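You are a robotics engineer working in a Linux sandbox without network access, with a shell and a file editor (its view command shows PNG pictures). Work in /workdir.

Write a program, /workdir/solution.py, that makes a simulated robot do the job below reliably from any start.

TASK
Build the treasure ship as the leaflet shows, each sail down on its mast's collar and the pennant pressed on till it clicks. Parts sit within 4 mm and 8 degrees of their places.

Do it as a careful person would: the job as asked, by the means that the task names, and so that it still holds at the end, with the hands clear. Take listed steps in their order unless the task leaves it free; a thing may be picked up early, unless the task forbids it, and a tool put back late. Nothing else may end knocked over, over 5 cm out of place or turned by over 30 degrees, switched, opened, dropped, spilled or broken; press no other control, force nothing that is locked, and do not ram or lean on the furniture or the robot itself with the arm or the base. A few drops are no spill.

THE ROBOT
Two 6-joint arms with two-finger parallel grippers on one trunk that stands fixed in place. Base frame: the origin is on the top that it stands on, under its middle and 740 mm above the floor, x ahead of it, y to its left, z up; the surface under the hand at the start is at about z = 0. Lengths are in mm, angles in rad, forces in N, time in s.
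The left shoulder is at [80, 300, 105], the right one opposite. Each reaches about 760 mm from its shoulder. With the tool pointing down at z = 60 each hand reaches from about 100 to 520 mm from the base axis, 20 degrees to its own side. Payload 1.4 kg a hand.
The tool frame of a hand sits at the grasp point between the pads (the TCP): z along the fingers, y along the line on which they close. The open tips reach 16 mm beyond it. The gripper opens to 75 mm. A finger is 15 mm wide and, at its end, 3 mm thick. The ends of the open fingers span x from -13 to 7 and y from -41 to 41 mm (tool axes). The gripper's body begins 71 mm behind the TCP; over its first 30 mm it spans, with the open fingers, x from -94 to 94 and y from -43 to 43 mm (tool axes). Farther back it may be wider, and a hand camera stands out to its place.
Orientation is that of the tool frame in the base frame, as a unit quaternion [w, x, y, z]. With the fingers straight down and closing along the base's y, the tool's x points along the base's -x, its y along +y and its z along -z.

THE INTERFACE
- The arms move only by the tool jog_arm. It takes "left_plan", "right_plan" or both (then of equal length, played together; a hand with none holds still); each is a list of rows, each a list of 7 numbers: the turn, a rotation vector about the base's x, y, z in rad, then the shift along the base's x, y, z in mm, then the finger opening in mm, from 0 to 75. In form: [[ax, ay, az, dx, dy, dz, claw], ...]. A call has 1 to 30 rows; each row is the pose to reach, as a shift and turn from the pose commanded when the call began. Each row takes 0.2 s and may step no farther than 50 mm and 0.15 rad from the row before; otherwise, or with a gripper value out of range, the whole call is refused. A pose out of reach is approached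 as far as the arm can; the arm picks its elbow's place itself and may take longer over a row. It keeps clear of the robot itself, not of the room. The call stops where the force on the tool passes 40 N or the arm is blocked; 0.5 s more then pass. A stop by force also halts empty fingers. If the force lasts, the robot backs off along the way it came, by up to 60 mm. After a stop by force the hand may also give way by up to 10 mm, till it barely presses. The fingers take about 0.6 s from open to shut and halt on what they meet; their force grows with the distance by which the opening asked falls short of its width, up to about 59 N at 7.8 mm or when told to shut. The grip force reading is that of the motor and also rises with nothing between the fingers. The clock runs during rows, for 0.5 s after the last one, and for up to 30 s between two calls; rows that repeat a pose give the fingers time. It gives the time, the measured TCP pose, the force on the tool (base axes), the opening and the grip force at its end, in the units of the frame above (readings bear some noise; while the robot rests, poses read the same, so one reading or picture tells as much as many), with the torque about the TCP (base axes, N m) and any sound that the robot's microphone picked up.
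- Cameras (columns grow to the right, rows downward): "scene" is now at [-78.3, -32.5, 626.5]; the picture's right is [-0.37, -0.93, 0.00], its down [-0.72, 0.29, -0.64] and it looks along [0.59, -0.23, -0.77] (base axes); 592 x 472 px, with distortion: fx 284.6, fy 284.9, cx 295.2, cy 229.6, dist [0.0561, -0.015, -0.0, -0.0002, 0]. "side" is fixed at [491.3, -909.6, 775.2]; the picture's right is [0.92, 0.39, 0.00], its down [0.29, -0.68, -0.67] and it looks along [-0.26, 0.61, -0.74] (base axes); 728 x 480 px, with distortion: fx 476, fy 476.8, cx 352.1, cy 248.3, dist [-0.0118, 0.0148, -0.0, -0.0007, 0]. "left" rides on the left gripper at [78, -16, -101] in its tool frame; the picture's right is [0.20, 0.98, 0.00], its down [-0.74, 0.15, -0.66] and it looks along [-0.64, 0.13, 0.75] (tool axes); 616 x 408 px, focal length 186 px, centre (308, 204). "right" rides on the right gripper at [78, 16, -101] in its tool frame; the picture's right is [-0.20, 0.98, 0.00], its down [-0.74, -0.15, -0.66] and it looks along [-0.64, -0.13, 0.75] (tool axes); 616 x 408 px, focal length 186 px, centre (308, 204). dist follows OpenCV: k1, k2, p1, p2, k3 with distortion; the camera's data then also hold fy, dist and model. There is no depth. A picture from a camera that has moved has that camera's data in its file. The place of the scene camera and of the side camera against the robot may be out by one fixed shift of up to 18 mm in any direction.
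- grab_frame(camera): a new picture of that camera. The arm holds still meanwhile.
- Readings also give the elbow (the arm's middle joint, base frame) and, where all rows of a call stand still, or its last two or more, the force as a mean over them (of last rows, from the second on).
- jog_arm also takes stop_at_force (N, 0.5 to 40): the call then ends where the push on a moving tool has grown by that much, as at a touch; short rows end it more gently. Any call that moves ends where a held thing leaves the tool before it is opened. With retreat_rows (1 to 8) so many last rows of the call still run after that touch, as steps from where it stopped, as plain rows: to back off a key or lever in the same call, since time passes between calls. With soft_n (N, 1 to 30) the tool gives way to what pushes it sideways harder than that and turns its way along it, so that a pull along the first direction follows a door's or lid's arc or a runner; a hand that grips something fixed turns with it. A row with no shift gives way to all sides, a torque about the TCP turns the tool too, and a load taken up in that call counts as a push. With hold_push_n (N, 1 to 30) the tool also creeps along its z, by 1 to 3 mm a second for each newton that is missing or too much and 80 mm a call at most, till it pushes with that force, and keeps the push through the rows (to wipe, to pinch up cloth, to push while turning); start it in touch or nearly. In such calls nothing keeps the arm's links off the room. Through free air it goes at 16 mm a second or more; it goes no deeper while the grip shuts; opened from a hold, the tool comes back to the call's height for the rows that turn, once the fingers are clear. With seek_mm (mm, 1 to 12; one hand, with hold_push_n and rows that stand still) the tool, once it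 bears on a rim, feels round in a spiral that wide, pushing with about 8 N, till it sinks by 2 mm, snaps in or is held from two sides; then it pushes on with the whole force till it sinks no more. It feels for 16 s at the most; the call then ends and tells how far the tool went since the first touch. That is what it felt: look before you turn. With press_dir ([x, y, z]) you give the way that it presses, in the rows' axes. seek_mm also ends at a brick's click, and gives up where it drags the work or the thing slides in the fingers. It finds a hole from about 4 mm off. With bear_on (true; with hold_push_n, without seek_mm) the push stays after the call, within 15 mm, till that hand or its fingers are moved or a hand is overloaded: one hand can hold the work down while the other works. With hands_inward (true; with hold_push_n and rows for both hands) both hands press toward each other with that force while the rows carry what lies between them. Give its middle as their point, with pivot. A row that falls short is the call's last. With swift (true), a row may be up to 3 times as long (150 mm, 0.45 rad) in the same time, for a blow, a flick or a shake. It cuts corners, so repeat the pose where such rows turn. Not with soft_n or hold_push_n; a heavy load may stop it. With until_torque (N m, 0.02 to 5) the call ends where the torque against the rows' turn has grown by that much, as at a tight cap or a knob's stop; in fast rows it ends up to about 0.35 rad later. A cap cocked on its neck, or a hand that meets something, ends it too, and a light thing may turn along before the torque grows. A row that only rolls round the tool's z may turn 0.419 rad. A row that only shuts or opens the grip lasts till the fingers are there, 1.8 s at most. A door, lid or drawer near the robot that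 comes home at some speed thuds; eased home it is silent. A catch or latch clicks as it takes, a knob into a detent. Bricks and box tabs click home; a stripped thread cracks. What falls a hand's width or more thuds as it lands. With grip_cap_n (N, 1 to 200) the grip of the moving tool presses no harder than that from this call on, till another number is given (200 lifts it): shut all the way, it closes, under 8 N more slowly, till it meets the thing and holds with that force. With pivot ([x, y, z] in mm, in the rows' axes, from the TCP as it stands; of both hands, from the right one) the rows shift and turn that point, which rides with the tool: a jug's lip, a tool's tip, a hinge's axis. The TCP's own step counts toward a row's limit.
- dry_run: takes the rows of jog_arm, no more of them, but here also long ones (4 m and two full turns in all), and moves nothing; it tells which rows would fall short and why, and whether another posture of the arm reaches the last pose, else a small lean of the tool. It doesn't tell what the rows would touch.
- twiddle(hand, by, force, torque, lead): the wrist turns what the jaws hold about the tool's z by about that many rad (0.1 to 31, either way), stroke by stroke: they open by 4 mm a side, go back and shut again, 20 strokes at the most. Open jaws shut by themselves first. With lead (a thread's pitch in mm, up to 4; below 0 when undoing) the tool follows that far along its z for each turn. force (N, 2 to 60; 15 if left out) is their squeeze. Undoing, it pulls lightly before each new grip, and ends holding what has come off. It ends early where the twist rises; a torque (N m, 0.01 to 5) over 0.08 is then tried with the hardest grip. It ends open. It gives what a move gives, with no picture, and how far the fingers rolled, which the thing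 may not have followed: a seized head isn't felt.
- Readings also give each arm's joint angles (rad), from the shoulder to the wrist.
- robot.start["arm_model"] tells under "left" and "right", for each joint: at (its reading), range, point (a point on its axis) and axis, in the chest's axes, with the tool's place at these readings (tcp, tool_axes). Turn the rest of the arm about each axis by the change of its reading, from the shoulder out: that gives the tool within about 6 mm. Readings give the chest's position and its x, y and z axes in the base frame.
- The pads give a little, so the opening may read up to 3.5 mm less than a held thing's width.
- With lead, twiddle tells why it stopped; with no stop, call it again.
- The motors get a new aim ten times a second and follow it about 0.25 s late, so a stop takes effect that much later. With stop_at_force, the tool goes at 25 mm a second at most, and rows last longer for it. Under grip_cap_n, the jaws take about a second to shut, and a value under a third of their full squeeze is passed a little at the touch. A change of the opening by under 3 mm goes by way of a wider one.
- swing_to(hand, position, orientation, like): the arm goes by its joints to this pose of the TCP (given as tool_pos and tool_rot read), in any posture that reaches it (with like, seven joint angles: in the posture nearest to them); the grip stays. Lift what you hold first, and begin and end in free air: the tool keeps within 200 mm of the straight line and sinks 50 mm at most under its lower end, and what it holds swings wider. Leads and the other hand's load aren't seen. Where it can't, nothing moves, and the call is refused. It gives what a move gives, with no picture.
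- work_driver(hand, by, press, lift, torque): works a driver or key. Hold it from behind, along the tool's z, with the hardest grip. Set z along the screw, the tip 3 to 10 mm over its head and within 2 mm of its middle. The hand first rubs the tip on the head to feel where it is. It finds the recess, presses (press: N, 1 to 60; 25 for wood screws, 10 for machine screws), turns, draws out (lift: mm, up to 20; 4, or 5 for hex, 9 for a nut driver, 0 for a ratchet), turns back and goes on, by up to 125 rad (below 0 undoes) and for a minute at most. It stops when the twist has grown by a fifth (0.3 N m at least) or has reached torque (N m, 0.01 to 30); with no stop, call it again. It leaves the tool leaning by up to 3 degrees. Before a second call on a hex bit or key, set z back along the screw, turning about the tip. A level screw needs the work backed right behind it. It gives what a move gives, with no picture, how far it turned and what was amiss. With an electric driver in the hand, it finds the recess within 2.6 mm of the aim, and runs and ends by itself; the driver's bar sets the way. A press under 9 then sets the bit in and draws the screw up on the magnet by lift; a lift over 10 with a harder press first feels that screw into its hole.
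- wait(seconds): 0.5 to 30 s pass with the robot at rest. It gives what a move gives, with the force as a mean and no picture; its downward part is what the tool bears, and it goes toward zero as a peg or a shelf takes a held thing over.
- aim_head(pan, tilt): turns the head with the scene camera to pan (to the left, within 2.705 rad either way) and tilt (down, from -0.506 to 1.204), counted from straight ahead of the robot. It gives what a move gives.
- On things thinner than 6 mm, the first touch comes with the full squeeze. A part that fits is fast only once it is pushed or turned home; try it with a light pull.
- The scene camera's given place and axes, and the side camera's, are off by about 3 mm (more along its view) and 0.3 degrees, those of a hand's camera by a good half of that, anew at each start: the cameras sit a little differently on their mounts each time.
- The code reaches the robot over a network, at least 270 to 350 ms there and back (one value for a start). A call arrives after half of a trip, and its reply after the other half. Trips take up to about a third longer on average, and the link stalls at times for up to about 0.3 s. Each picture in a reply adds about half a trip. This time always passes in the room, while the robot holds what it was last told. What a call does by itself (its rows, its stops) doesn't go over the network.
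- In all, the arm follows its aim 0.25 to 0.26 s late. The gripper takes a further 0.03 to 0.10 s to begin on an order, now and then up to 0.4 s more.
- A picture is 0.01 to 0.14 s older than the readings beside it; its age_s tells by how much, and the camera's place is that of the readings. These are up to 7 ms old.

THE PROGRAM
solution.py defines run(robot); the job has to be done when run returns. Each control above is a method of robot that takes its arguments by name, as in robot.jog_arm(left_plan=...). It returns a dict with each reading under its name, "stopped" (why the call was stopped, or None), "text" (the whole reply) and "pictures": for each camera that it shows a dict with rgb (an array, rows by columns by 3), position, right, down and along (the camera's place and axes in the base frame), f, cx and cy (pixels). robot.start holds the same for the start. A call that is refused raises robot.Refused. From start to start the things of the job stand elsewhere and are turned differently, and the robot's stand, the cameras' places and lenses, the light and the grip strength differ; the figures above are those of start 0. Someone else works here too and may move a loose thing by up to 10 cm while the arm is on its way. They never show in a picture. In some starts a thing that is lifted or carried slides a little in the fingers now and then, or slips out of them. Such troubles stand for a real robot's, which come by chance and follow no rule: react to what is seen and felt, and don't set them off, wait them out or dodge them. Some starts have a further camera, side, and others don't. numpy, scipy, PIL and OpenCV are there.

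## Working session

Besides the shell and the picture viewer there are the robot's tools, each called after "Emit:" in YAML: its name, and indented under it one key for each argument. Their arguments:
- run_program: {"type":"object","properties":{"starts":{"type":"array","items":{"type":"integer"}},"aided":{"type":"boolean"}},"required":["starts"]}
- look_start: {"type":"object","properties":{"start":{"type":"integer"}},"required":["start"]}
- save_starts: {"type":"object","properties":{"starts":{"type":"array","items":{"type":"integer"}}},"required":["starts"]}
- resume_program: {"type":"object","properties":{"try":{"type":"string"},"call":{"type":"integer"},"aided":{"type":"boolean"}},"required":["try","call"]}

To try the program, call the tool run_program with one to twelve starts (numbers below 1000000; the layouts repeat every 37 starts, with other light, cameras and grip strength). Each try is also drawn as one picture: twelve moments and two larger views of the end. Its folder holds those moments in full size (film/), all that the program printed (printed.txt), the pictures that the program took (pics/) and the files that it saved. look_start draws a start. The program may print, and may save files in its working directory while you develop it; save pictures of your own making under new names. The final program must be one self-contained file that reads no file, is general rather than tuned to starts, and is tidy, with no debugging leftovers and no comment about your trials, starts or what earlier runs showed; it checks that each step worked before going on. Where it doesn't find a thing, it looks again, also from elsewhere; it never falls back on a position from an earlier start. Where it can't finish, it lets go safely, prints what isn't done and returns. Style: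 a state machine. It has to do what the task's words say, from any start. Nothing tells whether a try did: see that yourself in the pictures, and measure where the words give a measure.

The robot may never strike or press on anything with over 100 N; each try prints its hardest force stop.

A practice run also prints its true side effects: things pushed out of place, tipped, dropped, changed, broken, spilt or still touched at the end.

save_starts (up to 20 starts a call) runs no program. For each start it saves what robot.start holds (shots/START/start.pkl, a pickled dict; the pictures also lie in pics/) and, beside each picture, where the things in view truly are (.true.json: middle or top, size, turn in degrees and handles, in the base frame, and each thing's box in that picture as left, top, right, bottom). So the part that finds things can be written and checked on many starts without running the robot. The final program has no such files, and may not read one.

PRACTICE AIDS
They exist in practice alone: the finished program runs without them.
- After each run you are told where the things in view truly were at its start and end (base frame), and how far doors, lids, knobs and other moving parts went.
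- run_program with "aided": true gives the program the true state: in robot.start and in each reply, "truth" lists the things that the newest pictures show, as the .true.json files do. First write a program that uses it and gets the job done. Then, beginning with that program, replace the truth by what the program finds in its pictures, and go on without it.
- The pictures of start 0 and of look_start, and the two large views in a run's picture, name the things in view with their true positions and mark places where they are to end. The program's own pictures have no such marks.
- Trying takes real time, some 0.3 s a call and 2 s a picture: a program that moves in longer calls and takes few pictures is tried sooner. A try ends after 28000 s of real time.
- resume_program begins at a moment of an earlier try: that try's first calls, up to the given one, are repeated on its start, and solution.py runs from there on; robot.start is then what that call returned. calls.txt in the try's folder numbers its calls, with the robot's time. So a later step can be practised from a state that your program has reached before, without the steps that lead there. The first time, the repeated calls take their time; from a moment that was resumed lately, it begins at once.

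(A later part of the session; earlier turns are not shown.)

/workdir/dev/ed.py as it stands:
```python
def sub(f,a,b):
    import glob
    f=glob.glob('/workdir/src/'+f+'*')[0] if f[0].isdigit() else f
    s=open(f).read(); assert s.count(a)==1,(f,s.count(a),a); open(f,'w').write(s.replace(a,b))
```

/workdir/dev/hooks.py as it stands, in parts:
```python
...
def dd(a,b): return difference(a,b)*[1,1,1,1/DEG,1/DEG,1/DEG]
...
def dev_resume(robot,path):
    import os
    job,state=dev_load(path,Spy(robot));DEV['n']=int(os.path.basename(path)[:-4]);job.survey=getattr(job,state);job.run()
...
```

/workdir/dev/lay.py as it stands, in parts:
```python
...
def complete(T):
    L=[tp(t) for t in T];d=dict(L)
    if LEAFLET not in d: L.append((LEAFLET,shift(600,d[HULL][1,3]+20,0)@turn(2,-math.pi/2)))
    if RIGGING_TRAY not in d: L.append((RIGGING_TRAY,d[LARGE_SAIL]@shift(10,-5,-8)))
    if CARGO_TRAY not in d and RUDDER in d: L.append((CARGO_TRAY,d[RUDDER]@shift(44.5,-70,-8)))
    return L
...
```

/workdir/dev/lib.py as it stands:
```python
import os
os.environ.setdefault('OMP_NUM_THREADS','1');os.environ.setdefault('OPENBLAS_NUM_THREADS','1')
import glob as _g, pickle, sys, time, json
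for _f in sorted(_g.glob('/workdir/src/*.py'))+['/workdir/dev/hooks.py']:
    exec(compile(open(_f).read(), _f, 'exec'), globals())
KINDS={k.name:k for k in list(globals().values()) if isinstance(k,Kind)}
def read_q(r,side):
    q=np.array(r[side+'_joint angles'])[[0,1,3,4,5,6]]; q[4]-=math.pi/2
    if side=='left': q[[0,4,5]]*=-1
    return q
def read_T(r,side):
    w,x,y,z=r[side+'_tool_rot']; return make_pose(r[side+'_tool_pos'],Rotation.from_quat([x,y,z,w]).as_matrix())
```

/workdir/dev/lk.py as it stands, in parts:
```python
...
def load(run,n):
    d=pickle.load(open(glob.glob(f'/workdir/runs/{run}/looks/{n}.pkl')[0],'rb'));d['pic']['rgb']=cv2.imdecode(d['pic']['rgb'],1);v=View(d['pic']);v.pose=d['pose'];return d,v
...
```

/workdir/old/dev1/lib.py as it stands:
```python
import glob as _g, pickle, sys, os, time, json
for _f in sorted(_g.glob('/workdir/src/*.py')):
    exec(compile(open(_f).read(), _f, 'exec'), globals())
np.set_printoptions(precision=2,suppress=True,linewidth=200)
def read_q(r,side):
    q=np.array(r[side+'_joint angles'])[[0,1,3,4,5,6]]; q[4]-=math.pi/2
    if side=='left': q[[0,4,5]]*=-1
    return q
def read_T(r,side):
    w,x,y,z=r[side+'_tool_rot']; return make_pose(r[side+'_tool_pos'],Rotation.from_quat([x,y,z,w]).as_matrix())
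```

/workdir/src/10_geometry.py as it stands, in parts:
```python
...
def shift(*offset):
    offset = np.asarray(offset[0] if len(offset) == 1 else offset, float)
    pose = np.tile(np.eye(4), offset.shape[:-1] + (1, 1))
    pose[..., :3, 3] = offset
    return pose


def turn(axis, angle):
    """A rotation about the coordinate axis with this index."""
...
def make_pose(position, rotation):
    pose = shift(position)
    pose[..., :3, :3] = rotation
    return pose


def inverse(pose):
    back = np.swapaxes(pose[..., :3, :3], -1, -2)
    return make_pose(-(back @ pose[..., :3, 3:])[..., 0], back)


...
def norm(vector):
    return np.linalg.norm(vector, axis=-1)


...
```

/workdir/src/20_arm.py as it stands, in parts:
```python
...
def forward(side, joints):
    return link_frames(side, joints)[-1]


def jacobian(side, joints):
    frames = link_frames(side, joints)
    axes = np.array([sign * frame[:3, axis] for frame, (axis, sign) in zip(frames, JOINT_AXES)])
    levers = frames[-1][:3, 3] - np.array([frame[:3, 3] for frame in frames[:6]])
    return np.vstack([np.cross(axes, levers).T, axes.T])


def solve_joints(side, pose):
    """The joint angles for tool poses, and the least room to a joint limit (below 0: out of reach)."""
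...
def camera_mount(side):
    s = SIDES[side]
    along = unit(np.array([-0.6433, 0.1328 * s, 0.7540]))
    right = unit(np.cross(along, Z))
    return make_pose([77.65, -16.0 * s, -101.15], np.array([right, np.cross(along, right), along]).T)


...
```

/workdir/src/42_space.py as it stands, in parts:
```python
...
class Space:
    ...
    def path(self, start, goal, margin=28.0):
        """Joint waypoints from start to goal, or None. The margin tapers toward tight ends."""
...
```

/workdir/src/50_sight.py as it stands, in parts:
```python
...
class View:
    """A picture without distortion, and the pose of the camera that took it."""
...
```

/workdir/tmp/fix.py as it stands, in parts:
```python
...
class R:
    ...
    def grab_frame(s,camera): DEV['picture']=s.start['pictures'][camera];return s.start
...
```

```bash
cd /workdir/dev; cat > ../tmp/d4.py <<'E'
import sys; sys.path.insert(0,'/workdir/dev')
from lk import *
def samples(run):
    out={'left':[],'right':[]}
    for line in open(f'/workdir/runs/{run}/log.txt'):
        w=line.split()
        if w[1]!='look' or w[2]=='s': continue
        n=int(w[0].split('/')[0]);side='left' if w[2]=='l' else 'right'
        d=pickle.load(open(f'/workdir/runs/{run}/looks/{n}.pkl','rb'));p=d['pic']
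        raw=make_pose(p['position'],np.transpose([p[a] for a in('right','down','along')]))@inverse(camera_mount(side))
        c=[(norm(pose[:3,3]-raw[:3,3]),k,pose,q) for k,pose,q in d['things'] if k in('hull','cargo tray','rigging tray') and q>.62]
        if not c: continue
        _,k,pose,q=min(c,key=lambda t:t[0]);t=[t for t in d['truth'] if t['name']=='ship '+k]
        if not t: continue
        T=shift(*t[0]['centre'][:2],0)@turn(2,t[0]['yaw']*DEG)
        out[side].append((n,k,raw,T@inverse(pose)@d['tool']))
    return out
if __name__=='__main__':
  for run in sys.argv[1:]:
    for side,L in samples(run).items():
        print(run,side);last=None;c=0
        for n,k,raw,true in L:
            if last is None or norm(raw[:3,3]-last)>60:
                c+=1
                if c<15: print(' ',n,k[:4],raw[:3,3].round(),(solve_joints(side,raw)[0]/DEG).round(),dd(true,raw));last=raw[:3,3]
E
python ../tmp/d4.py 015_start0 015_start3 | sed 's/  */ /g'
```

```text
015_start0 left
 16 carg [ 247. -129. 145.] [-68. 31. 61. 68. -18. -59.] [ 6.3 -30.7 13.1 -8.2 -0.2 5.6]
 18 hull [343. -89. 179.] [-44. 42. 39. 77. 26. -17.] [ -2.3 -20.1 22. -6.1 -0.6 3.7]
 32 carg [435. 127. 137.] [-22. 6. 102. 37. -3. -40.] [ 2.2 -7.9 21.2 -5.6 -5.7 3.1]
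 34 carg [214. 28. 149.] [ -51. -3. 104. 69. 4. -100.] [ -7.6 -21.5 14.1 -6.7 -2.6 4.4]
 44 hull [259. -88. 138.] [-61. 9. 98. 41. -11. -81.] [-18.9 -21.1 22.3 -8.2 -1.9 3.1]
 54 hull [ 275. -201. 164.] [-74. 27. 77. 36. -9. 92.] [-27.3 -14.4 19.4 -8.1 0.9 2.6]
 56 carg [310. 137. 157.] [-39. 6. 90. 79. 3. 59.] [-11.9 -17.4 5.5 -5.8 -5.6 3.7]
 208 carg [605. 149. 86.] [-19. 44. 59. 52. 3. 96.] [-17.4 13.7 14.3 -4.9 -5.3 3.8]
 248 carg [408. 192. 116.] [-17. 25. 75. 81. 14. 75.] [-3.4 -5.7 4.9 -2.9 -6.3 3.6]
 264 hull [341. -39. 120.] [-50. 44. 44. 86. 12. 46.] [-15.8 -17.1 2.9 -5.8 -3.6 4. ]
 353 carg [398. 175. 96.] [-16. 28. 76. 84. 24. 82.] [-3.5 -4.3 2.6 -2.3 -5.9 3.9]
 366 carg [351. 164. 143.] [-12. 7. 96. 65. 31. 22.] [-5.5 -3.2 11.7 -2.8 -5.6 3.4]
 368 carg [428. 121. 119.] [-18. 12. 98. 41. 13. -24.] [-6. -7. 20.9 -4.8 -5.6 3.2]
 370 carg [351. 243. 115.] [-14. -10. 117. 48. 4. 35.] [-6. -6.2 15.7 -4.1 -7.1 3.5]
015_start0 right
 22 hull [ 281. -228. 147.] [ 21. -33. 128. 62. -10. -106.] [-3.2 2.1 1.7 0.3 -0.9 0.5]
 29 rigg [ 136. -515. 139.] [-71. -10. 109. 76. -14. -68.] [-2. -2.6 -0.4 -0.2 -0.9 0.7]
 41 rigg [ 268. -522. 228.] [-70. -21. 114. 46. -32. 52.] [-4.9 -0. 0.7 -0.6 -0.3 0.6]
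 47 rigg [ 420. -622. 205.] [-51. 35. 46. 69. -21. 20.] [-4.3 -0.4 1.1 -0.5 -0.5 0.7]
 49 rigg [ 519. -689. 171.] [-41. 37. 59. 42. 13. 106.] [-1.7 0.9 -2.4 0.3 0.6 0.9]
 60 carg [321. 74. 91.] [55. 39. 60. 66. -1. -4.] [-3.5 0.7 1.9 0.3 0.2 0.5]
 74 hull [ 345. -240. 84.] [ 12. 0. 113. 51. 1. -0.] [-1.7 1.7 0.4 0.5 -0.8 0.8]
 88 hull [ 445. -119. 84.] [ 25. 32. 72. 66. -10. -47.] [ 0.1 -1. 0.4 0.6 -0.4 0.4]
 100 hull [ 295. -241. 89.] [ 15. -11. 122. 53. 5. 17.] [-1.9 1.7 0.6 0.3 -0.4 0.6]
 116 carg [299. 25. 91.] [51. 39. 60. 81. 2. 36.] [-5.1 0.4 0.9 1. -0.3 0.2]
 119 carg [320. 134. 119.] [64. 38. 58. 65. 30. 81.] [-4.3 -0.6 -1.9 -0. 0.1 0.5]
 121 carg [383. 12. 133.] [ 27. 15. 104. 23. -35. 65.] [-5.5 -0.7 0.4 -0. -1. 0.1]
 123 carg [206. -4. 127.] [ 69. 1. 104. 55. 20. 42.] [-4.6 -0.7 0.3 0.4 0.2 0.3]
 125 carg [363. -17. 139.] [ 42. 1. 108. 36. 13. 88.] [-6. 1.1 1.1 0. -0.2 0.8]
015_start3 left
 14 hull [307. 66. 157.] [-30. -4. 108. 45. 27. -11.] [ 4.8 8.9 -9.8 2.9 2.9 1.6]
 21 carg [390. 395. 141.] [ -4. 5. 106. 65. -29. 109.] [-0.1 0.6 -2.5 0.8 3.1 0.9]
 36 hull [165. -66. 162.] [-71. 18. 75. 75. 20. 62.] [ 14.6 16.2 -10.2 5. 0. 1.3]
 48 hull [ 410. -112. 197.] [-41. 22. 80. 31. 13. -86.] [ 11.8 9.9 -17.2 3.7 2.9 1.7]
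 50 hull [214. 112. 138.] [-61. -4. 106. 71. -11. 16.] [10.1 13.6 -3.1 4.2 0.7 1.3]
 52 carg [371. 232. 153.] [-22. 1. 99. 62. -9. 37.] [-0.8 5. -4.3 2. 3.2 0.7]
 54 hull [381. 19. 165.] [-53. 4. 104. 33. -15. 72.] [ 9.2 12.8 -13.7 3.5 2.1 1.4]
 56 hull [161. 42. 143.] [-53. -10. 113. 60. 15. -48.] [ 9.6 11.6 -8.7 4.7 1.7 1.2]
 58 carg [384. 220. 151.] [-17. -11. 114. 51. -21. -96.] [ 0.7 4.2 -10.3 1.8 3.4 0.8]
 60 carg [312. 383. 155.] [ 11. -6. 103. 73. -23. -59.] [-1.7 -5.1 -3.3 -0.3 3.4 0.6]
 62 carg [364. 457. 131.] [ 32. 16. 84. 72. 1. -33.] [ -0.2 -10.5 -1.5 -1.8 3.3 0.7]
 64 carg [329. 261. 92.] [ -8. -7. 118. 50. 2. 7.] [-0.9 3.6 -5.2 1.1 3.8 1.2]
 76 hull [290. 82. 101.] [-43. 1. 110. 49. 2. 3.] [ 6.1 13.1 -6. 3.7 2.3 1.5]
 124 hull [143. -25. 86.] [-67. 9. 104. 62. 2. -94.] [15.2 17.2 -8.6 4.9 0.1 1. ]
015_start3 right
 17 hull [300. -57. 165.] [ 29. -0. 104. 50. -31. 16.] [ 5.5 -12.5 -5.8 -1.4 4.2 -0.1]
 24 rigg [ 314. -481. 180.] [-40. -1. 94. 69. 4. 52.] [ -4.5 15. -10.4 4.7 3.8 -0.8]
 27 hull [157. -70. 150.] [ 72. -21. 118. 60. 19. 56.] [ 15.1 -24. -9. -4.5 2.8 0.4]
 30 rigg [ 238. -418. 167.] [-59. -23. 119. 72. -19. 62.] [ 9.6 20.1 -5.7 5.4 1.8 -0.5]
 40 rigg [ 354. -350. 298.] [-30. -27. 107. 50. -25. 67.] [ 6. 4.9 -17.7 3.4 4.2 -0.4]
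 44 rigg [ 527. -255. 210.] [ 7. 20. 67. 65. 19. 95.] [ -0.6 -8.6 -15.6 0.8 5.8 -0.5]
 234 rigg [ 351. -185. 172.] [ 26. -12. 109. 50. 13. 22.] [ 1.5 -11.4 -12.4 -1. 5.2 -0.2]
 246 hull [307. -57. 178.] [ 45. -7. 104. 47. 2. 1.] [ 6.5 -17.9 -12.9 -3. 3.8 0.3]
 261 rigg [ 347. -291. 226.] [ -3. -14. 98. 65. -16. -29.] [ -2.3 -1. -11.5 1.6 5. -0.5]
 275 hull [300. 70. 231.] [57. 19. 62. 64. -1. -3.] [ 10.5 -21.8 -12. -3.7 3.5 0.7]
 290 rigg [ 341. -244. 150.] [ 22. -26. 128. 37. 26. 28.] [ 1.1 -7. -13.4 -0. 5.6 -0. ]
 293 rigg [ 398. -217. 214.] [ 11. -11. 102. 47. -0. 24.] [ 0.2 -6.6 -14.5 0.5 5.3 -0. ]
 295 rigg [ 376. -299. 159.] [ -3. -14. 114. 56. 9. 99.] [ -1. -0.1 -13. 1.8 5.2 -0.4]
 300 rigg [ 395. -218. 217.] [ 10. -10. 101. 49. -2. 24.] [ 0.2 -7.1 -14.9 0.3 5.2 -0.4]
```

```bash
cd /workdir
cat > solution.py <<'E'
import sys; sys.path.insert(0,'/workdir/dev')
from lib import *
def run(robot):
    def show(r): print(r['time_s'],r['left_tool_pos'],(read_q(r,'left')/DEG),solve_joints('left',read_T(r,'left'))[0]/DEG,r['left_elbow'],r['left_ft_force'])
    show(robot.start)
    for i in range(4):
        robot.grab_frame(camera='left');robot.grab_frame(camera='side')
        show(robot.wait(seconds=.5+2*(i>1)))
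E
```

```text
(no output)
```

Emit:
resume_program:
  try: "015_start0"
  call: 203
  aided: true

```text
start 0: the program ran to its end; ended at 454 s after 12 calls; force stops 0; side effects: none; picture: runs/016_start0/film.png
truly, at the start (base frame, mm): ship hull middle [320.0, -186.0, 29.0], turned -92.0 degrees; short mast middle [349.0, -415.0, 81.0], turned -75.0 degrees; small sail middle [210.0, -165.0, 37.0], turned -23.0 degrees; tall mast middle [367.0, -482.0, 108.0], turned -75.0 degrees; large sail middle [281.0, -467.0, 58.0], turned -75.0 degrees; short mast middle [385.0, -550.0, 81.0], turned -75.0 degrees; small sail middle [191.0, -454.0, 45.0], turned 45.0 degrees; ship cabin middle [160.0, -76.0, 14.0], turned -86.0 degrees; cabin roof middle [592.0, 141.0, 13.0], turned -85.0 degrees; treasure chest middle [290.0, 30.0, 23.0], turned 17.0 degrees; barrel middle [316.0, 89.0, 23.0], turned -118.0 degrees; barrel middle [439.0, -98.0, 15.0], turned -9.0 degrees; rudder middle [395.0, 183.0, 36.0], turned -90.0 degrees; masthead pennant middle [526.0, -571.0, 13.0], turned -121.0 degrees; ship rigging tray middle [285.0, -504.0, 13.0], turned -75.0 degrees; ship cargo tray middle [325.0, 125.0, 12.0], turned -90.0 degrees
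truly, at the end (base frame, mm): ship hull middle [320.0, -187.0, 29.0], turned -92.0 degrees; short mast middle [349.0, -415.0, 81.0], turned -75.0 degrees; small sail middle [210.0, -165.0, 37.0], turned -23.0 degrees; tall mast middle [367.0, -482.0, 108.0], turned -75.0 degrees; large sail middle [281.0, -467.0, 58.0], turned -75.0 degrees; short mast middle [385.0, -550.0, 81.0], turned -75.0 degrees; small sail middle [191.0, -454.0, 45.0], turned 45.0 degrees; ship cabin middle [322.0, -117.0, 54.0], turned -92.0 degrees; cabin roof middle [592.0, 141.0, 13.0], turned -85.0 degrees; treasure chest middle [320.0, -172.0, 45.0], turned 88.0 degrees; barrel middle [338.0, -241.0, 45.0], turned -165.0 degrees; barrel middle [298.0, -240.0, 45.0], turned -86.0 degrees; rudder middle [395.0, 183.0, 36.0], turned -90.0 degrees; masthead pennant middle [526.0, -571.0, 13.0], turned -121.0 degrees; ship cargo tray middle [325.0, 125.0, 12.0], turned -90.0 degrees; ship rigging tray middle [285.0, -504.0, 13.0], turned -75.0 degrees
441.2 [581.8, 147.4, 19.2] [-18.5  68.2  22.5  71.6 -11.7 -16.3] [-18.6  68.1  22.7  71.5 -11.7 -16.3] [313.9, 217.0, 204.1] [4.6, -1.6, 0.5]
443.5 [585.4, 145.8, 21.0] [-18.6  68.1  22.4  70.8 -11.7 -16.3] [-18.6  68.2  22.4  70.8 -11.6 -16.2] [308.5, 216.1, 202.9] [9.3, -3.6, -0.2]
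445.7 [586.1, 145.6, 21.5] [-18.6  67.9  22.6  70.5 -11.7 -16.3] [-18.6  67.7  23.2  70.2 -11.6 -16.2] [308.5, 216.1, 202.9] [9.3, -4.1, 0.2]
449.9 [586.2, 145.6, 21.6] [-18.6  67.9  22.7  70.4 -11.7 -16.3] [-18.6  67.9  22.8  70.3 -11.6 -16.2] [308.5, 216.1, 202.9] [8.5, -4.4, -0.2]
454.1 [586.1, 145.6, 21.7] [-18.6  67.8  22.8  70.4 -11.7 -16.3] [-18.6  67.8  23.   70.3 -11.6 -16.2] [309.7, 218.1, 205.5] [8.5, -3.0, 0.0]
```

```bash
cd /workdir; ls runs/016_start0/pics; python - <<'E'
import cv2,glob,numpy as np
L=sorted(glob.glob('/workdir/runs/016_start0/pics/*left.png'))[-4:];S=sorted(glob.glob('/workdir/runs/016_start0/pics/*side.png'))[-4:]
cv2.imwrite('tmp/a.png',np.vstack([np.hstack([cv2.resize(cv2.imread(f),(364,240)) for f in L]),np.hstack([cv2.imread(f) for f in (S[0],S[3])])]))
E
```

```text
240_left.json
240_left.png
241_side.json
241_side.png
243_left.json
243_left.png
244_side.json
244_side.png
246_left.json
246_left.png
247_side.json
247_side.png
250_left.json
250_left.png
251_side.json
251_side.png
```

View /workdir/tmp/a.png

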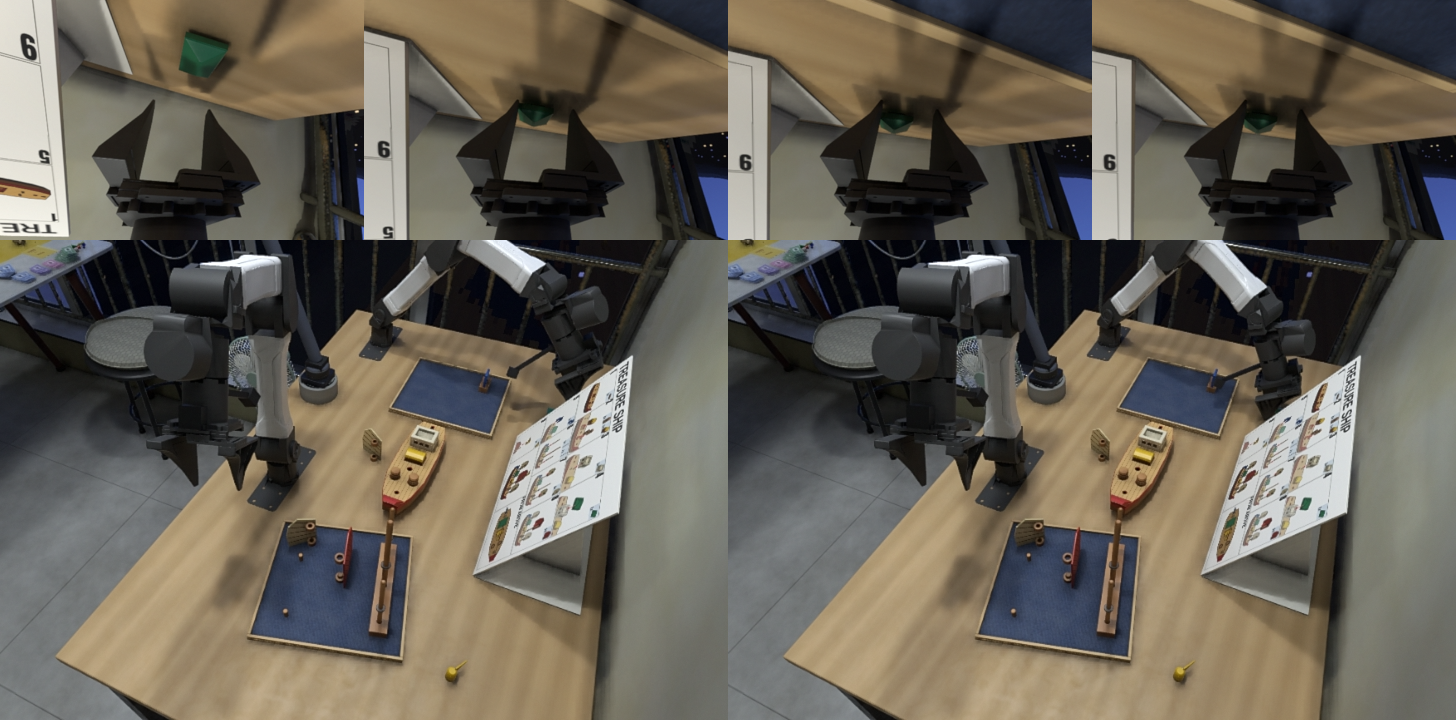

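```bash
cd /workdir/dev; cat > ../tmp/d5.py <<'E'
import sys; sys.path.insert(0,'/workdir/tmp')
from d4 import *
from scipy.optimize import least_squares
def load_share(side,q): return np.array([jacobian(side,j)[2]/300+(0,1,1,0,0,0) for j in q])
for run in ['015_start0','015_start3']+sorted(os.path.basename(p) for p in glob.glob('/workdir/runs/014*')):
    st=pickle.load(open('/workdir/shots/%s/start.pkl'%run.split('start')[1],'rb'))
    for side,L in samples(run).items():
        K=[]
        for s in L:
            if solve_joints(side,s[2])[0][2]>50*DEG and all(norm(s[2][:3,3]-k[2][:3,3])>25 for k in K): K.append(s)
        if len(K)<6: continue
        R=np.array([k[2] for k in K]);T=np.array([k[3] for k in K]);S=load_share(side,solve_joints(side,R)[0])
        def model(p,m,R=R,S=S):
            d=p[:6]*DEG+S*p[9:15]*DEG*(m[1]=='L')
            if m[0]=='A': return shift(p[6:9])@forward(side,solve_joints(side,R)[0]+d)
            return forward(side,solve_joints(side,shift(p[6:9])@R)[0]+d)
        def res(p,m): return np.r_[(np.array([dd(a,b) for a,b in zip(model(p,m),T)])*[1,1,1,3,3,3]).ravel(),p[:6]/4,p[9:]/1.]
        o=''
        for m in('A-','B-','AL','BL'):
            f=least_squares(res,np.zeros(15),args=(m,),loss='soft_l1',f_scale=1.5);r=f.fun[:6*len(K)].reshape(-1,6)
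            o+=' %s %.2f/%.2f'%(m,np.median(norm(r[:,:3])),np.median(norm(r[:,3:]))/3)
        R0=read_T(st,side)[None];e=dd(model(f.x,m,R0,load_share(side,solve_joints(side,R0)[0]))[0],R0[0])
        print(run[2:],side[0],len(K),o,f.x[:6],f.x[6:9],f.x[9:],'start',R0[0,:3,3].round(),e[:3])
E
python ../tmp/d5.py | sed 's/  */ /g'
```

```text
5_start0 l 25 A- 2.51/0.54 B- 2.45/0.68 AL 2.30/0.45 BL 2.09/0.61 [ 0.3 -0.3 0.3 -8. 0.1 -3.9] [-32.8 4.2 4.3] [ 0. -0.7 0.7 -1.2 -0.5 -0.2] start [399. 295. 120.] [-0.2 2.7 -0.8]
5_start0 r 32 A- 1.75/0.35 B- 1.78/0.35 AL 1.51/0.31 BL 1.51/0.31 [-0.1 -0.2 -0.9 0.5 -0.5 -0.6] [-3. -0.3 -4.2] [ 0. -0.3 0.2 -1. -0.6 -0.4] start [ 188. -626. 120.] [-1.3 -1.7 -0.3]
5_start3 l 60 A- 2.78/0.61 B- 2.83/0.66 AL 2.54/0.60 BL 2.49/0.63 [ 0. -0.5 1. 3.4 -1.3 -0.6] [17.5 -2.8 -2.3] [-0. -0.5 0.6 -1.3 -0.9 -0.8] start [398. 295. 106.] [-0.5 0.9 -0.5]
5_start3 r 32 A- 1.71/0.49 B- 1.67/0.52 AL 1.76/0.51 BL 1.71/0.52 [-1.1 -0.7 -0.1 5.9 -1.5 -0.3] [23.4 0.6 -7.6] [-0. -0.6 0.7 -1.1 -0.7 0.1] start [ 398. -298. 129.] [-1.1 -1.7 0.9]
4_start10 l 14 A- 1.84/0.75 B- 1.86/0.78 AL 1.48/0.55 BL 1.47/0.57 [-0.1 -0.1 0.1 -2.2 -0.4 1.5] [-8.7 -1.5 -0.2] [-0. -0. -0.1 -0.4 -1.4 -0.1] start [395. 295. 119.] [ 0.4 0.3 -1.8]
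4_start10 r 10 A- 1.45/0.52 B- 1.46/0.54 AL 1.45/0.47 BL 1.44/0.48 [-0.2 -0.2 0.1 -0.8 0.5 3.8] [-4.9 -1.3 0.2] [ 0. -0.1 -0.3 0. -0.5 0. ] start [ 305. -296. 126.] [-1.8 -0.7 0.3]
4_start18 r 9 A- 2.27/0.76 B- 2.35/0.81 AL 2.08/0.66 BL 2.07/0.72 [-0.2 0.4 0.7 -3.5 -1.4 -4.9] [-11.6 1.7 3.9] [-0. 0.5 -1. -0.2 0.7 -0.3] start [ 219. -515. 128.] [-0.1 -9.9 -1.8]
4_start36 l 11 A- 2.15/0.75 B- 2.03/0.79 AL 2.20/0.77 BL 2.35/0.85 [ 0.8 -0.2 0.7 -3.4 1.6 -1. ] [-11.6 1.6 2.4] [-0. -0.1 0.4 -0.3 0.1 0.1] start [392. 295. 121.] [-0.4 0.6 -2.4]
4_start36 r 11 A- 2.57/0.62 B- 2.86/0.75 AL 2.63/0.55 BL 3.10/0.86 [-0.1 0.4 -0.8 6. 0.2 -1.5] [20.5 1.2 -6.5] [ 0. -0.3 0.2 -0.1 -0.7 -0.1] start [ 306. -296. 128.] [-1. -1.1 0.6]
4_start4 l 11 A- 1.42/0.57 B- 1.43/0.56 AL 1.72/0.34 BL 1.72/0.34 [0.5 0.4 0.3 0.9 0.8 3. ] [ 4.4 -2.5 1.2] [ 0. -0.4 -1. -0.3 -0.9 -0. ] start [398. 295. 125.] [ 1. 0.5 -0.3]
4_start4 r 9 A- 4.03/0.90 B- 4.08/0.94 AL 2.95/0.72 BL 2.98/0.71 [-0.7 0.2 0.4 1.5 -1.6 4.4] [ 5.4 -3.5 -0.5] [-0. -0.2 2.1 -0.1 -0.8 -0.1] start [ 306. -296. 126.] [-5.1 1.4 -3.2]
4_start9 l 7 A- 1.36/0.30 B- 1.32/0.32 AL 1.16/0.34 BL 1.09/0.37 [ 0.5 0. 0.1 -4.5 -0.1 -6.6] [-19.4 2. 1.5] [-0. -0. -0.4 -0.4 -0.7 -0.1] start [398. 295. 126.] [ 0.4 0.1 -1.6]
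4_start9 r 8 A- 1.49/0.57 B- 1.47/0.61 AL 1.38/0.27 BL 1.37/0.26 [-0.2 -0.3 -0.9 -2.1 0.2 0.4] [-12.2 1.3 -3.3] [-0. -0.5 -0.9 0.1 -1.1 0.2] start [ 301. -296. 126.] [1.3 0.6 1.3]
```

```bash
cd /workdir/dev
python - <<'E'
from lib import *
for i in (0,1,2,3,4,5):
    st=pickle.load(open(f'/workdir/shots/{i}/start.pkl','rb'))
    print(i,*[dd(inverse(read_T(st,s))@View(st['pictures'][s]).pose,camera_mount(s)).round(2).tolist() for s in SIDES])
for f in sorted(_g.glob('/workdir/runs/016_start0/pics/*left.json')) if 0 else sorted(__import__('glob').glob('/workdir/runs/016_start0/pics/*left.json')):
    p=json.load(open(f));print((make_pose(p['position'],np.transpose([p[a] for a in('right','down','along')]))@inverse(camera_mount('left')))[:3,3])
E
../lg 015_3 0 900 | grep -v " look \|STATE\|found" | cut -c1-120 | head -120
```

```text
0 [0.49, 0.24, 0.2, 0.08, 0.03, 0.01] [-0.62, -0.63, -0.23, 0.11, -0.06, -0.02]
1 [0.62, -0.56, 0.32, 0.04, -0.04, 0.08] [-0.82, 0.14, -0.38, -0.07, 0.05, 0.08]
2 [0.34, -0.1, 0.21, 0.06, -0.04, -0.06] [-0.85, 0.01, -0.4, 0.0, -0.07, 0.05]
3 [0.2, 0.24, 0.3, 0.07, 0.15, -0.05] [-0.34, -0.47, -0.63, 0.1, 0.2, 0.06]
4 [-0.3, 0.54, 0.34, 0.06, -0.01, -0.05] [0.77, -0.5, -0.04, -0.01, -0.05, 0.08]
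5 [0.3, 0.24, 0.25, 0.05, 0.03, 0.03] [0.14, -0.77, -0.31, 0.09, -0.03, 0.08]
[579.2 147.5  11.2]
[585.1 145.7  20.6]
[585.7 145.4  21.5]
[585.7 145.4  21.5]
1/0 fingers left 0.96 [ 2.5 -0.3 -2.9]
3/3 fingers left 0.98 [ 2.5 -0.3 -2.9]
4/3 fingers right 0.79 [ 0.6 0.5 -1.5]
6/6 fingers right 0.96 [ 0.4 0.3 -1.1]
8/8 table [ -20. -620. 748. 652.]
62/206 ===== move barrel left cost 3.7 w 20 at [-4. 0. 31.3] [ 0.3 0. -1. ] pitch [15, 15] from [333. 255. 8.] LAST [283
71/225 grasp [-1.1 0.1 -0. ] 18.6 20
74/228 in hand [-1.1 0.1 -0.1 -0.3 0.1 -0.1] 18.6
78/236 poise 23.0 [-2.1 1. 21.9] [0.4 0.7 0. ]
80/239 poise 15.5 [-1.2 -0.1 15.4] [0.3 0.5 0.1]
82/242 poise 15.5 [ 1. -1.5 15.1] [-0.1 -0. -0.1]
84/244 poise 15.5 [-1.7 0.3 14.6] [0.2 0.5 0. ]
85/248 lower 3 [ 1.8 -2.1 9.5 -0.9 -0.6 -0.2]
85/248 BLOCKED 9.54 10 [ 0.3 -0.3 -0. ]
88/252 poise 15.5 [ 0.3 -0.9 16.2] [-0.2 0.1 0.2]
90/255 poise 15.5 [-0.7 0.6 15.3] [-0. 0.1 -0.1]
92/258 poise 15.5 [-0.6 0.2 15.2] [-0.2 0.3 0.3]
93/261 lower 3 [ 0.1 0.4 3.6 0. 0.1 -0. ]
94/264 lower -6 [-0.1 0.1 0.2 -0.7 -0.5 -0.1]
98/270 ===== move barrel left cost 3.9 w 20 at [-1.5 0. 32. ] [ 0. 0. -1.] pitch [0, 0] from [ 88. 154. -0.] LAST [323. 
107/287 grasp [-0.8 0.4 -0.6] 18.8 20
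110/290 in hand [-1.4 0.2 -0.7 0.1 -1. 0.2] 18.8
114/298 poise 23.0 [-1.6 1. 22.3] [-0. 0.6 0.1]
116/301 poise 15.5 [-0.3 -0. 15.1] [-0.1 0.1 -0. ]
117/305 lower 3 [ 0.3 -0.2 3. 0.1 0. 0.1]
118/307 lower -6 [ 0.7 -0.3 -0.7 -0.3 -0.3 -0. ]
122/314 ===== move chest left cost 4.6 w 40 at [-1.5 0. 29. ] [ 0. 0. -1.] pitch [1, 0] from [145. -13. 0.] LAST [302. 2
131/330 grasp [-1.1 0.4 0.3] 39.5 40
134/333 in hand [-1.2 0.2 0.6 -0.1 -0.2 -0.2] 39.5
138/342 poise 23.0 [-0.1 1.2 21.2] [ 0.6 0.7 -0. ]
140/345 poise 15.5 [-0.7 1. 15.4] [0.3 0.3 0.1]
142/348 poise 15.5 [-1.3 0.6 14.4] [ 0.3 0.2 -0. ]
144/351 poise 15.5 [-1.3 0.1 14.3] [ 0.1 -0. 0.1]
145/354 lower 3 [ 0.1 -0.2 4.6 -0.1 -0.3 -0.1]
146/357 lower -6 [ 0.3 -0.3 0.4 -0.3 -0.6 -0.1]
150/363 ===== move cabin left cost 4.2 w 42 at [ 0. -4. 25.3] [ 0. 0.3 -1. ] pitch [15, 15] from [182. 138. 0.] LAST [30
161/383 grasp [ 0.1 -0.7 -0.2] 41.6 42
164/386 in hand [-0. 0.1 -0.4 -0.2 -0.2 0.3] 41.6
168/394 poise 21.0 [-2.3 1.4 18.7] [ 0.4 0.6 -0.3]
170/397 poise 13.0 [-1.4 0.8 13.5] [0.1 0.2 0.1]
172/400 poise 13.0 [-0.6 -0.6 11.2] [-0.1 0.2 -0. ]
173/403 lower 0.5 [ 0.1 -0.4 3. -0.2 -0.1 -0.1]
174/406 lower -6 [ 0.1 -0.5 1.2 -0.4 -0.5 -0.3]
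178/412 ===== move roof left cost 5.4 w 48 at [ 0. 6.3 18.9] [ 0. -0.5 -0.9] pitch [30, 30] from [577. 326. -0.] LAST [3
187/431 grasp [-0.2 0.5 -0.1] 46.9 48
190/434 in hand [ 0.3 0.4 0.4 -0.1 0.1 -0.1] 46.9
194/444 poise 21.0 [-1.3 0.8 19.1] [-0. 0.3 -0. ]
196/447 poise 12.5 [-0.5 -0.7 13.2] [-0.1 -0. 0.2]
197/451 lower 0 [ 0.3 -0.1 0.9 -0. -0.2 0.1]
198/453 lower -6 [ 0.5 -0.5 0.4 -0.5 -0.6 -0.1]
202/460 ===== move rudder left cost 4.4 w 6.0 at [-2. 0. 55.3] [-0.3 0. -1. ] pitch [16, 15] from [381. 371. 8.] LAST [3
211/478 grasp [-0.5 -0.2 -0.2] 5.2 6.0
214/481 in hand [-2.1 0.4 1.2 -0.3 -1.7 0.4] 5.2
219/493 poise 47.0 [ 1.7 0.7 46.3] [0.6 0. 0.5]
221/497 poise 23.5 [-0.3 1.6 22.2] [0.1 0.3 0.2]
223/500 poise 23.5 [ 0.8 -0.4 24.2] [-0.2 -0.2 0.1]
224/503 lower 11 [ 0.8 -0.4 14.8 -0.3 -0.1 -0. ]
225/506 lower 4 [ 1.2 0.1 4.6 0. 0. -0. ]
226/509 lower -6 [ 0.9 -0.4 0.7 -0.5 -0.3 0.1]
230/515 ===== move short mast right cost 3.4 w 8 at [ -4.3 0. 104.3] [ 0.5 0. -0.9] pitch [30, 30] from [ 370. -202. 8.]
241/546 grasp [ 1.2 0.3 -0.3] 6.7 8
244/550 in hand [ 2.4 0.3 -1. -0.4 1. -0.1] 6.7
248/556 poise 37.0 [-1.5 -0. 35.6] [0. 0.4 0.4]
250/560 poise 29.5 [-0.4 -0.8 29. ] [-0.3 0.3 0.1]
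252/563 poise 29.5 [ 0.2 -0.1 29.9] [ 0. 0.1 -0.1]
253/566 lower 17 [-0.6 0.5 18.1 0.2 0.2 0.2]
254/569 lower 10 [-0.9 0.4 10.1 0. 0.4 0. ]
255/572 lower -6 [-0.8 0.8 -1. 0.4 0.1 0.1]
259/578 ===== move tall mast right cost 5.0 w 10 at [ -4.3 0. 163.7] [ 0.5 0. -0.9] pitch [32, 30] from [ 363. -269. 8.]
270/600 grasp [-0.8 0.1 -0.4] 8.8 10
273/604 in hand [-1. 0.3 -0.7 -0.2 0. -0.1] 8.8
277/611 poise 37.0 [-2.4 -1.8 34.9] [-0.3 0.4 0.1]
279/614 poise 37.0 [-0.4 -2. 37.2] [-0.2 0.1 0.2]
281/617 poise 29.5 [ 0.3 0.2 28.8] [-0.2 0.2 0. ]
282/621 lower 17 [ 0.2 -0.2 17.5 0. 0. -0.2]
283/624 lower 10 [ 0.1 0.2 9.6 0.1 0.1 -0. ]
284/626 lower -6 [ 0.1 0.6 -0.5 0.5 -0.2 0. ]
288/633 ===== move short mast right cost 3.6 w 8 at [ 4.4 0. 85.9] [-0.7 0. -0.7] pitch [43, 45] from [ 362. -270. 8.] L
290/640 SETBACK the short mast isn't seen where it should be
295/649 ===== move short mast right cost 3.8 w 8 at [ -4.3 0. 104.3] [ 0.5 0. -0.9] pitch [29, 30] from [ 352. -266. 8.]
297/658 SETBACK the short mast isn't seen where it should be
320/754 ===== move short mast right cost 25.9 w 8 at [13.2 0. 36. ] [-1. 0. 0.] pitch [12, 4] from [ 392. -398. 11.] to 
325/787 SETBACK the short mast isn't seen where it should be
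326/787 ===== move short mast right cost 13.6 w 8 at [-10. 0. 136.5] [1. 0. 0.] pitch [13, 90] from [ 387. -406. -5.] LA
339/812 grasp [ 1.5 0.3 -0.3] 5.6 8
342/815 in hand [ 2.5 1.6 -6.5 -13.4 2.7 1.2] 5.8
343/818 TEXT stopped in row 7 (right hand): the held thing left the tool; the commanded pose is now the measured one
343/818 SETBACK the short mast slipped out
347/832 ===== move short mast left cost 22.9 w 8 at [10. 0. 39.9] [-1. 0. 0.3] pitch [76, 13] from [ 395. -331. 154.] to
362/888 grasp [ 1.8 -0.7 1.3] 6.9 8
365/891 in hand [ 1.1 -0. 1.5 -0.1 0.4 0.2] 6.9
371/906 lower 2 [ 0.8 1.7 2.9 -0.1 -0.1 -0.1]
372/909 lower -5 [ 0.3 1.6 0.4 0. -0.1 -0.3]
376/916 ===== move short mast left cost 10.8 w 8 at [13.3 0. 89.3] [-0.9 0. -0.5] pitch [33, 60] from [104. -52. 10.] LA
389/938 grasp [-0.8 1.4 0. ] 13.7 8
391/942 SETBACK the short mast isn't seen where it should be
392/942 ===== move short mast left cost 13.8 w 8 at [ 13.3 0. 106.6] [-0.9 0. -0.5] pitch [28, 60] from [101. -55. 2.] L
405/966 grasp [-1.4 -1.4 2.8] 6.7 8
408/969 in hand [-0.2 3.7 -1.2 -3.5 -1.1 0.2] 6.7
413/983 poise 37.0 [-3. -1.1 32.8] [ 0.7 1.1 -0.5]
415/986 poise 37.0 [-2.1 -1.1 36.5] [ 0.4 0.7 -0.6]
417/989 poise 29.5 [-2. -0.5 29.2] [-0. 0.2 -0.5]
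419/992 poise 29.5 [ 0.5 -0.3 30.9] [-0.1 0.1 0.2]
420/995 lower 17 [ 2.9 -3.7 26.3 -1.9 -0.8 0.3]
420/995 BLOCKED 26.35 24 [0.1 0.6 0. ]
423/1000 poise 29.5 [-1. -1.1 30. ] [-0.5 0.4 0.2]
425/1002 poise 29.5 [ 0. -0.4 29.7] [-0.1 0.1 0.2]
426/1006 lower 17 [ 3.2 -2.9 26.5 -1.5 -0.9 0. ]
426/1006 BLOCKED 26.52 24 [0.1 0.8 0. ]
429/1010 poise 29.5 [-1.7 -0.6 30.3] [-0.5 0.2 -0.1]
431/1013 poise 29.5 [-0.3 -0.5 30.4] [-0.2 -0.1 -0.1]
432/1016 lower 17 [ 1.8 -4.3 27.1 -2. -0.6 0. ]
432/1016 BLOCKED 27.11 24 [0.1 1. 0. ]
435/1020 poise 29.5 [-1.4 -1.6 29.5] [-0.2 0.2 -0.5]
437/1023 poise 29.5 [-1. -0.6 31.4] [-0.2 0.1 -0.2]
439/1026 poise 29.5 [-0.5 -0.2 31.1] [-0.3 0.3 -0. ]
440/1030 lower 17 [ 2.9 -4.2 27.3 -1.8 -1.2 0.1]
440/1030 BLOCKED 27.3 24 [0.1 1. 0. ]
443/1034 poise 29.5 [ 0.5 0.2 29.6] [ 0. -0.2 -0. ]
444/1037 lower 17 [ 2.4 -3.7 27.3 -1.8 -0.8 0.4]
```

```bash
cd /workdir; W=150 ./lg 015_3 288 348 "look|found|SETB|TEXT" | head -48; W=170 ./lg 015_3 405 426 "look"; W=130 ./lg 015_3 560 900 "move|SETB|BLOCK|grasp|swung|TEXT|END|doubt|found"
```

```text
288/633 look r | cargo 0.76 | hull 0.77 e-10.9,-4.1,-0.0 y-1 t0/0 z0 | tall mast 0.85 e-11.5,-3.8,-0.0 y0 t0/0 z16
290/640 look r | rig 0.74 | short mast 0.03 e-4.2,67.6,0.4 y0 t3/0 z8
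290/640 SETBACK the short mast isn't seen where it should be
291/640 look r | rig 0.71 | short mast 0.03 e-4.2,67.6,0.4 y0 t3/0 z8
293/644 look r | rig 0.84 | short mast 0.08 e-4.2,67.6,0.4 y0 t3/0 z8
295/649 look r | rig 0.82 | short mast 0.46* e-14.3,66.7,0.0 y0 t3/0 z8
297/658 look r | rig 0.81 | hull 0.67 e-11.0,-4.0,-0.0 y-1 t0/0 z0 | short mast 0.20* e-14.4,66.7,0.0 y0 t3/0 z8
297/658 SETBACK the short mast isn't seen where it should be
298/658 look r | rig 0.81 | hull 0.67 e-11.0,-4.0,-0.0 y-1 t0/0 z0 | short mast 0.14 e-14.4,66.7,0.0 y0 t3/0 z8
300/662 look r | rig 0.84 | short mast 0.17** e-14.4,66.7,0.0 y0 t3/0 z8
302/667 look r | rig 0.76 | short mast 0.19* e-14.5,66.7,0.0 y0 t3/0 z8
304/670 look r | rig 0.72 
306/680 look r | rig 0.74 
308/688 look r | rig 0.86 | hull 0.60 e-11.0,-3.3,-0.0 y-1 t0/0 z0
310/696 look r | rig 0.81 
313/717 look l | cargo 0.85 
315/728 look l | cargo 0.93 | hull 0.77 e-11.1,-3.3,-0.0 y-1 t0/0 z0
318/744 look r | rig 0.78 | hull 0.67 e-11.1,-3.6,-0.0 y-1 t0/0 z0
320/754 look r | rig 0.76 
320/754 found short mast 1.22 e30.5,10.1,-73.9 y0 t93/0 z8
322/782 look r | rig 0.74* | short mast 0.67 e31.6,20.5,-74.6 y0 t90/3 z8
324/785 look r | rig 0.84 | short mast 0.72** e28.4,12.9,-75.0 y0 t83/3 z8
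325/787 SETBACK the short mast isn't seen where it should be
326/787 look r | rig 0.83 | short mast 0.84 e28.8,13.5,-75.3 y0 t82/3 z8
328/793 look r | rig 0.72 | short mast 0.86 e29.2,15.1,-77.6 y0 t80/3 z8
330/796 look r | rig 0.69 | short mast 0.81 e29.2,15.5,-77.5 y0 t80/3 z8
332/799 look r | rig 0.71 | short mast 0.76 e29.2,15.3,-76.6 y0 t80/3 z8
334/802 look r | rig 0.72 | short mast 0.54 e29.4,15.5,-76.9 y0 t80/3 z8
336/805 look r | rig 0.70 | short mast 0.66* e32.3,19.5,-76.9 y0 t81/3 z8
338/808 look r | rig 0.71 | short mast 0.73 e32.3,19.0,-76.4 y0 t81/3 z8
340/812 look r | rig 0.73 | short mast 0.75 e31.0,17.8,-75.9 y0 t82/3 z8
342/815 look r | rig 0.22** | short mast 0.78 e39.5,17.8,-67.6 y0 t84/9 z30
343/818 TEXT stopped in row 7 (right hand): the held thing left the tool; the commanded pose is now the measured one
343/818 SETBACK the short mast slipped out
345/822 look r | rig 0.40* 
347/832 look r | rig 0.34** 
347/832 found short mast 1.37 e-13.0,-6.8,-0.3 y0 t179/0 z8
406/966 look l | hull 0.74 e-11.1,-6.0,-0.0 y-1 t0/0 z0 | short mast 0.56 e-7.8,-2.0,-8.1 y0 t84/88 z-3
408/969 look l | hull 0.78 e-11.1,-6.1,-0.0 y-1 t0/0 z0 | short mast 0.71 e-8.6,-2.5,-7.4 y0 t84/89 z27
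411/980 look l | hull 0.91 e-11.3,-5.1,-0.0 y-0 t0/0 z0 | short mast 0.74 e-12.4,-11.5,1.8 y0 t1/172 z52
413/983 look l | hull 0.89 e-11.3,-5.1,-0.0 y-0 t0/0 z0 | short mast 0.77 e-12.3,-12.0,1.8 y0 t1/173 z47
415/986 look l | hull 0.89 e-11.4,-5.0,-0.0 y-0 t0/0 z0 | short mast 0.74 e-12.0,-12.4,2.6 y0 t1/173 z50
417/989 look l | hull 0.90 e-11.3,-4.9,-0.0 y-0 t0/0 z0 | short mast 0.76 e-12.5,-11.2,2.3 y0 t0/174 z42
419/992 look l | hull 0.88 e-11.3,-4.9,-0.0 y-0 t0/0 z0 | short mast 0.72 e-12.2,-11.8,2.9 y0 t0/174 z44
423/1000 look l | hull 0.91 e-11.4,-4.9,-0.0 y-0 t0/0 z0 | short mast 0.71 e-12.2,-11.5,3.0 y0 t1/174 z43
425/1002 look l | hull 0.87 e-11.5,-5.0,-0.0 y-0 t0/0 z0 | short mast 0.72 e-12.7,-12.4,3.7 y0 t0/174 z42
562/1248 BLOCKED 27.95 24 [0.2 1.4 0. ]
566/1255 BLOCKED 27.32 24 [0.1 1.3 0. ]
574/1269 BLOCKED 28.51 24 [0.2 1.7 0. ]
582/1282 BLOCKED 26.97 24 [0.1 1.2 0. ]
590/1296 BLOCKED 29.11 24 [0.2 1.9 0. ]
591/1298 SETBACK the fore mast doesn't go in
604/1328 ===== move short mast left cost 7.0 w 8 at [ -6. 0. 146.1] [ 0.7 0. -0.7] pitch [38, 45] from [ 138. -120. -5.] LAST [303
615/1347 grasp [-0.3 1.1 -1.3] 6.3 8
624/1366 TEXT heard: thud
624/1366 TEXT stopped in row 6 (left hand): the held thing left the tool; the commanded pose is now the measured one
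624/1366 SETBACK the short mast slipped out
628/1381 found short mast 1.36 e-11.6,-3.9,-0.1 y0 t92/93 z35
628/1381 ===== move small sail right cost 6.7 w 18.45 at [ 4.3 1.2 51.9] [-0.5 0. -0.9] pitch [30, 30] from [ 390. -429. -0.] LAST
640/1407 grasp [ 0.1 0.5 -1.4] 18.1 18.45
681/1494 swung 61.94 44.26
683/1497 swung 71.94 34.87
685/1498 swung 74.92 30.83
697/1527 swung 22.68 7.49
699/1530 swung 30.18 5.41
701/1532 swung 35.58 -0.03
704/1537 ===== move large sail right cost 8.1 w 20.45 at [ 4.4 1.2 66.9] [-0.7 0. -0.7] pitch [45, 45] from [ 284. -252. 8.] LAST 
706/1542 SETBACK the large sail isn't seen where it should be
709/1548 ===== move large sail left cost 9.5 w 3.0 at [-60. 10. 74.] [ 0.7 0. -0.7] pitch [45, 45] from [ 320. -244. 9.] LAST [303
724/1580 grasp [-0.9 0.9 -0.8] 2.4 3.0
759/1655 swung 112.23 -15.19
761/1657 swung 122.23 -3.93
763/1659 swung 126.16 0.61
766/1664 ===== move pennant left cost 12.5 w 16 at [-3.9 1. 24.3] [ 0.2 -0.1 -1. ] pitch [15, 15] from [414. 67. -0.] to [151. -48
775/1686 grasp [-0.8 0.6 0.8] 14.9 16
790/1715 ===== move pennant left cost 5.2 w 16 at [ 5.5 3.1 22.9] [-0.4 -0.3 -0.9] pitch [30, 29] from [151. -49. 0.] LAST [304. 5
799/1733 grasp [ 0.2 -0. 0.2] 15.2 16
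809/1751 TEXT heard: snap
818/1771 doubtful set()
819/1777 END port barrel [ 0.1 0.2 -0. 1. 1. -135. ]
819/1777 END starboard barrel [ -0.3 0.3 0.2 0.9 0.9 -90. ]
819/1777 END chest [ -0.3 0.3 0.2 -0.3 0. 179.9]
819/1777 END cabin [ -0.2 0. 0.8 0.1 0.8 179.9]
819/1777 END roof [ 0.3 -0.2 -0.2 -0.1 -1.1 -180. ]
819/1777 END rudder [ 0.3 -0.1 -0.3 -0.3 -1.7 0.8]
819/1777 END aft mast [ 0.2 -0. 0.1 -0.6 -1.2 0. ]
819/1777 END tall mast [ 0.3 0.1 -0.1 -0.2 -1.2 -0. ]
819/1777 END aft sail [-0.4 0. -0.1 -0.3 -0.1 0.7]
819/1777 END large sail [ 0.4 0.3 0.2 0.2 -0.8 0.2]
819/1777 END pennant [ 0.1 0.1 0.5 -0.4 0.2 0. ]
```

```bash
cd /workdir; grep -n "solve_joints" src/*.py | cut -c1-170
```

```text
src/20_arm.py:41:def solve_joints(side, pose):
src/55_belief.py:69:        joints = solve_joints(self.side, shift(arm_base(self.side)) @ inverse(self.parent.pose) @ pose)[0]
src/60_grasps.py:50:    joints, room = solve_joints(side, tools)
src/60_grasps.py:61:        joints, room = solve_joints(side, stages)
src/70_rig.py:60:        joints = solve_joints(self.side, pose)[0]
src/70_rig.py:67:        return solve_joints(self.side, self.tool.pose)[0]
src/70_rig.py:157:        aims = [solve_joints(arm.side, nudged(start, step * i / count))[0] for i in range(1, count)]
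src/70_rig.py:197:        joints, room = solve_joints(arm.side, pose)
src/80_plans.py:137:        usable = axes[solve_joints(arm.side, stroke_tools(thing.pose, axes, point, angles[:run_up + 2]))[1].min(0) > 0.12]
src/80_plans.py:144:            joints, room = solve_joints(arm.side, tools)
```

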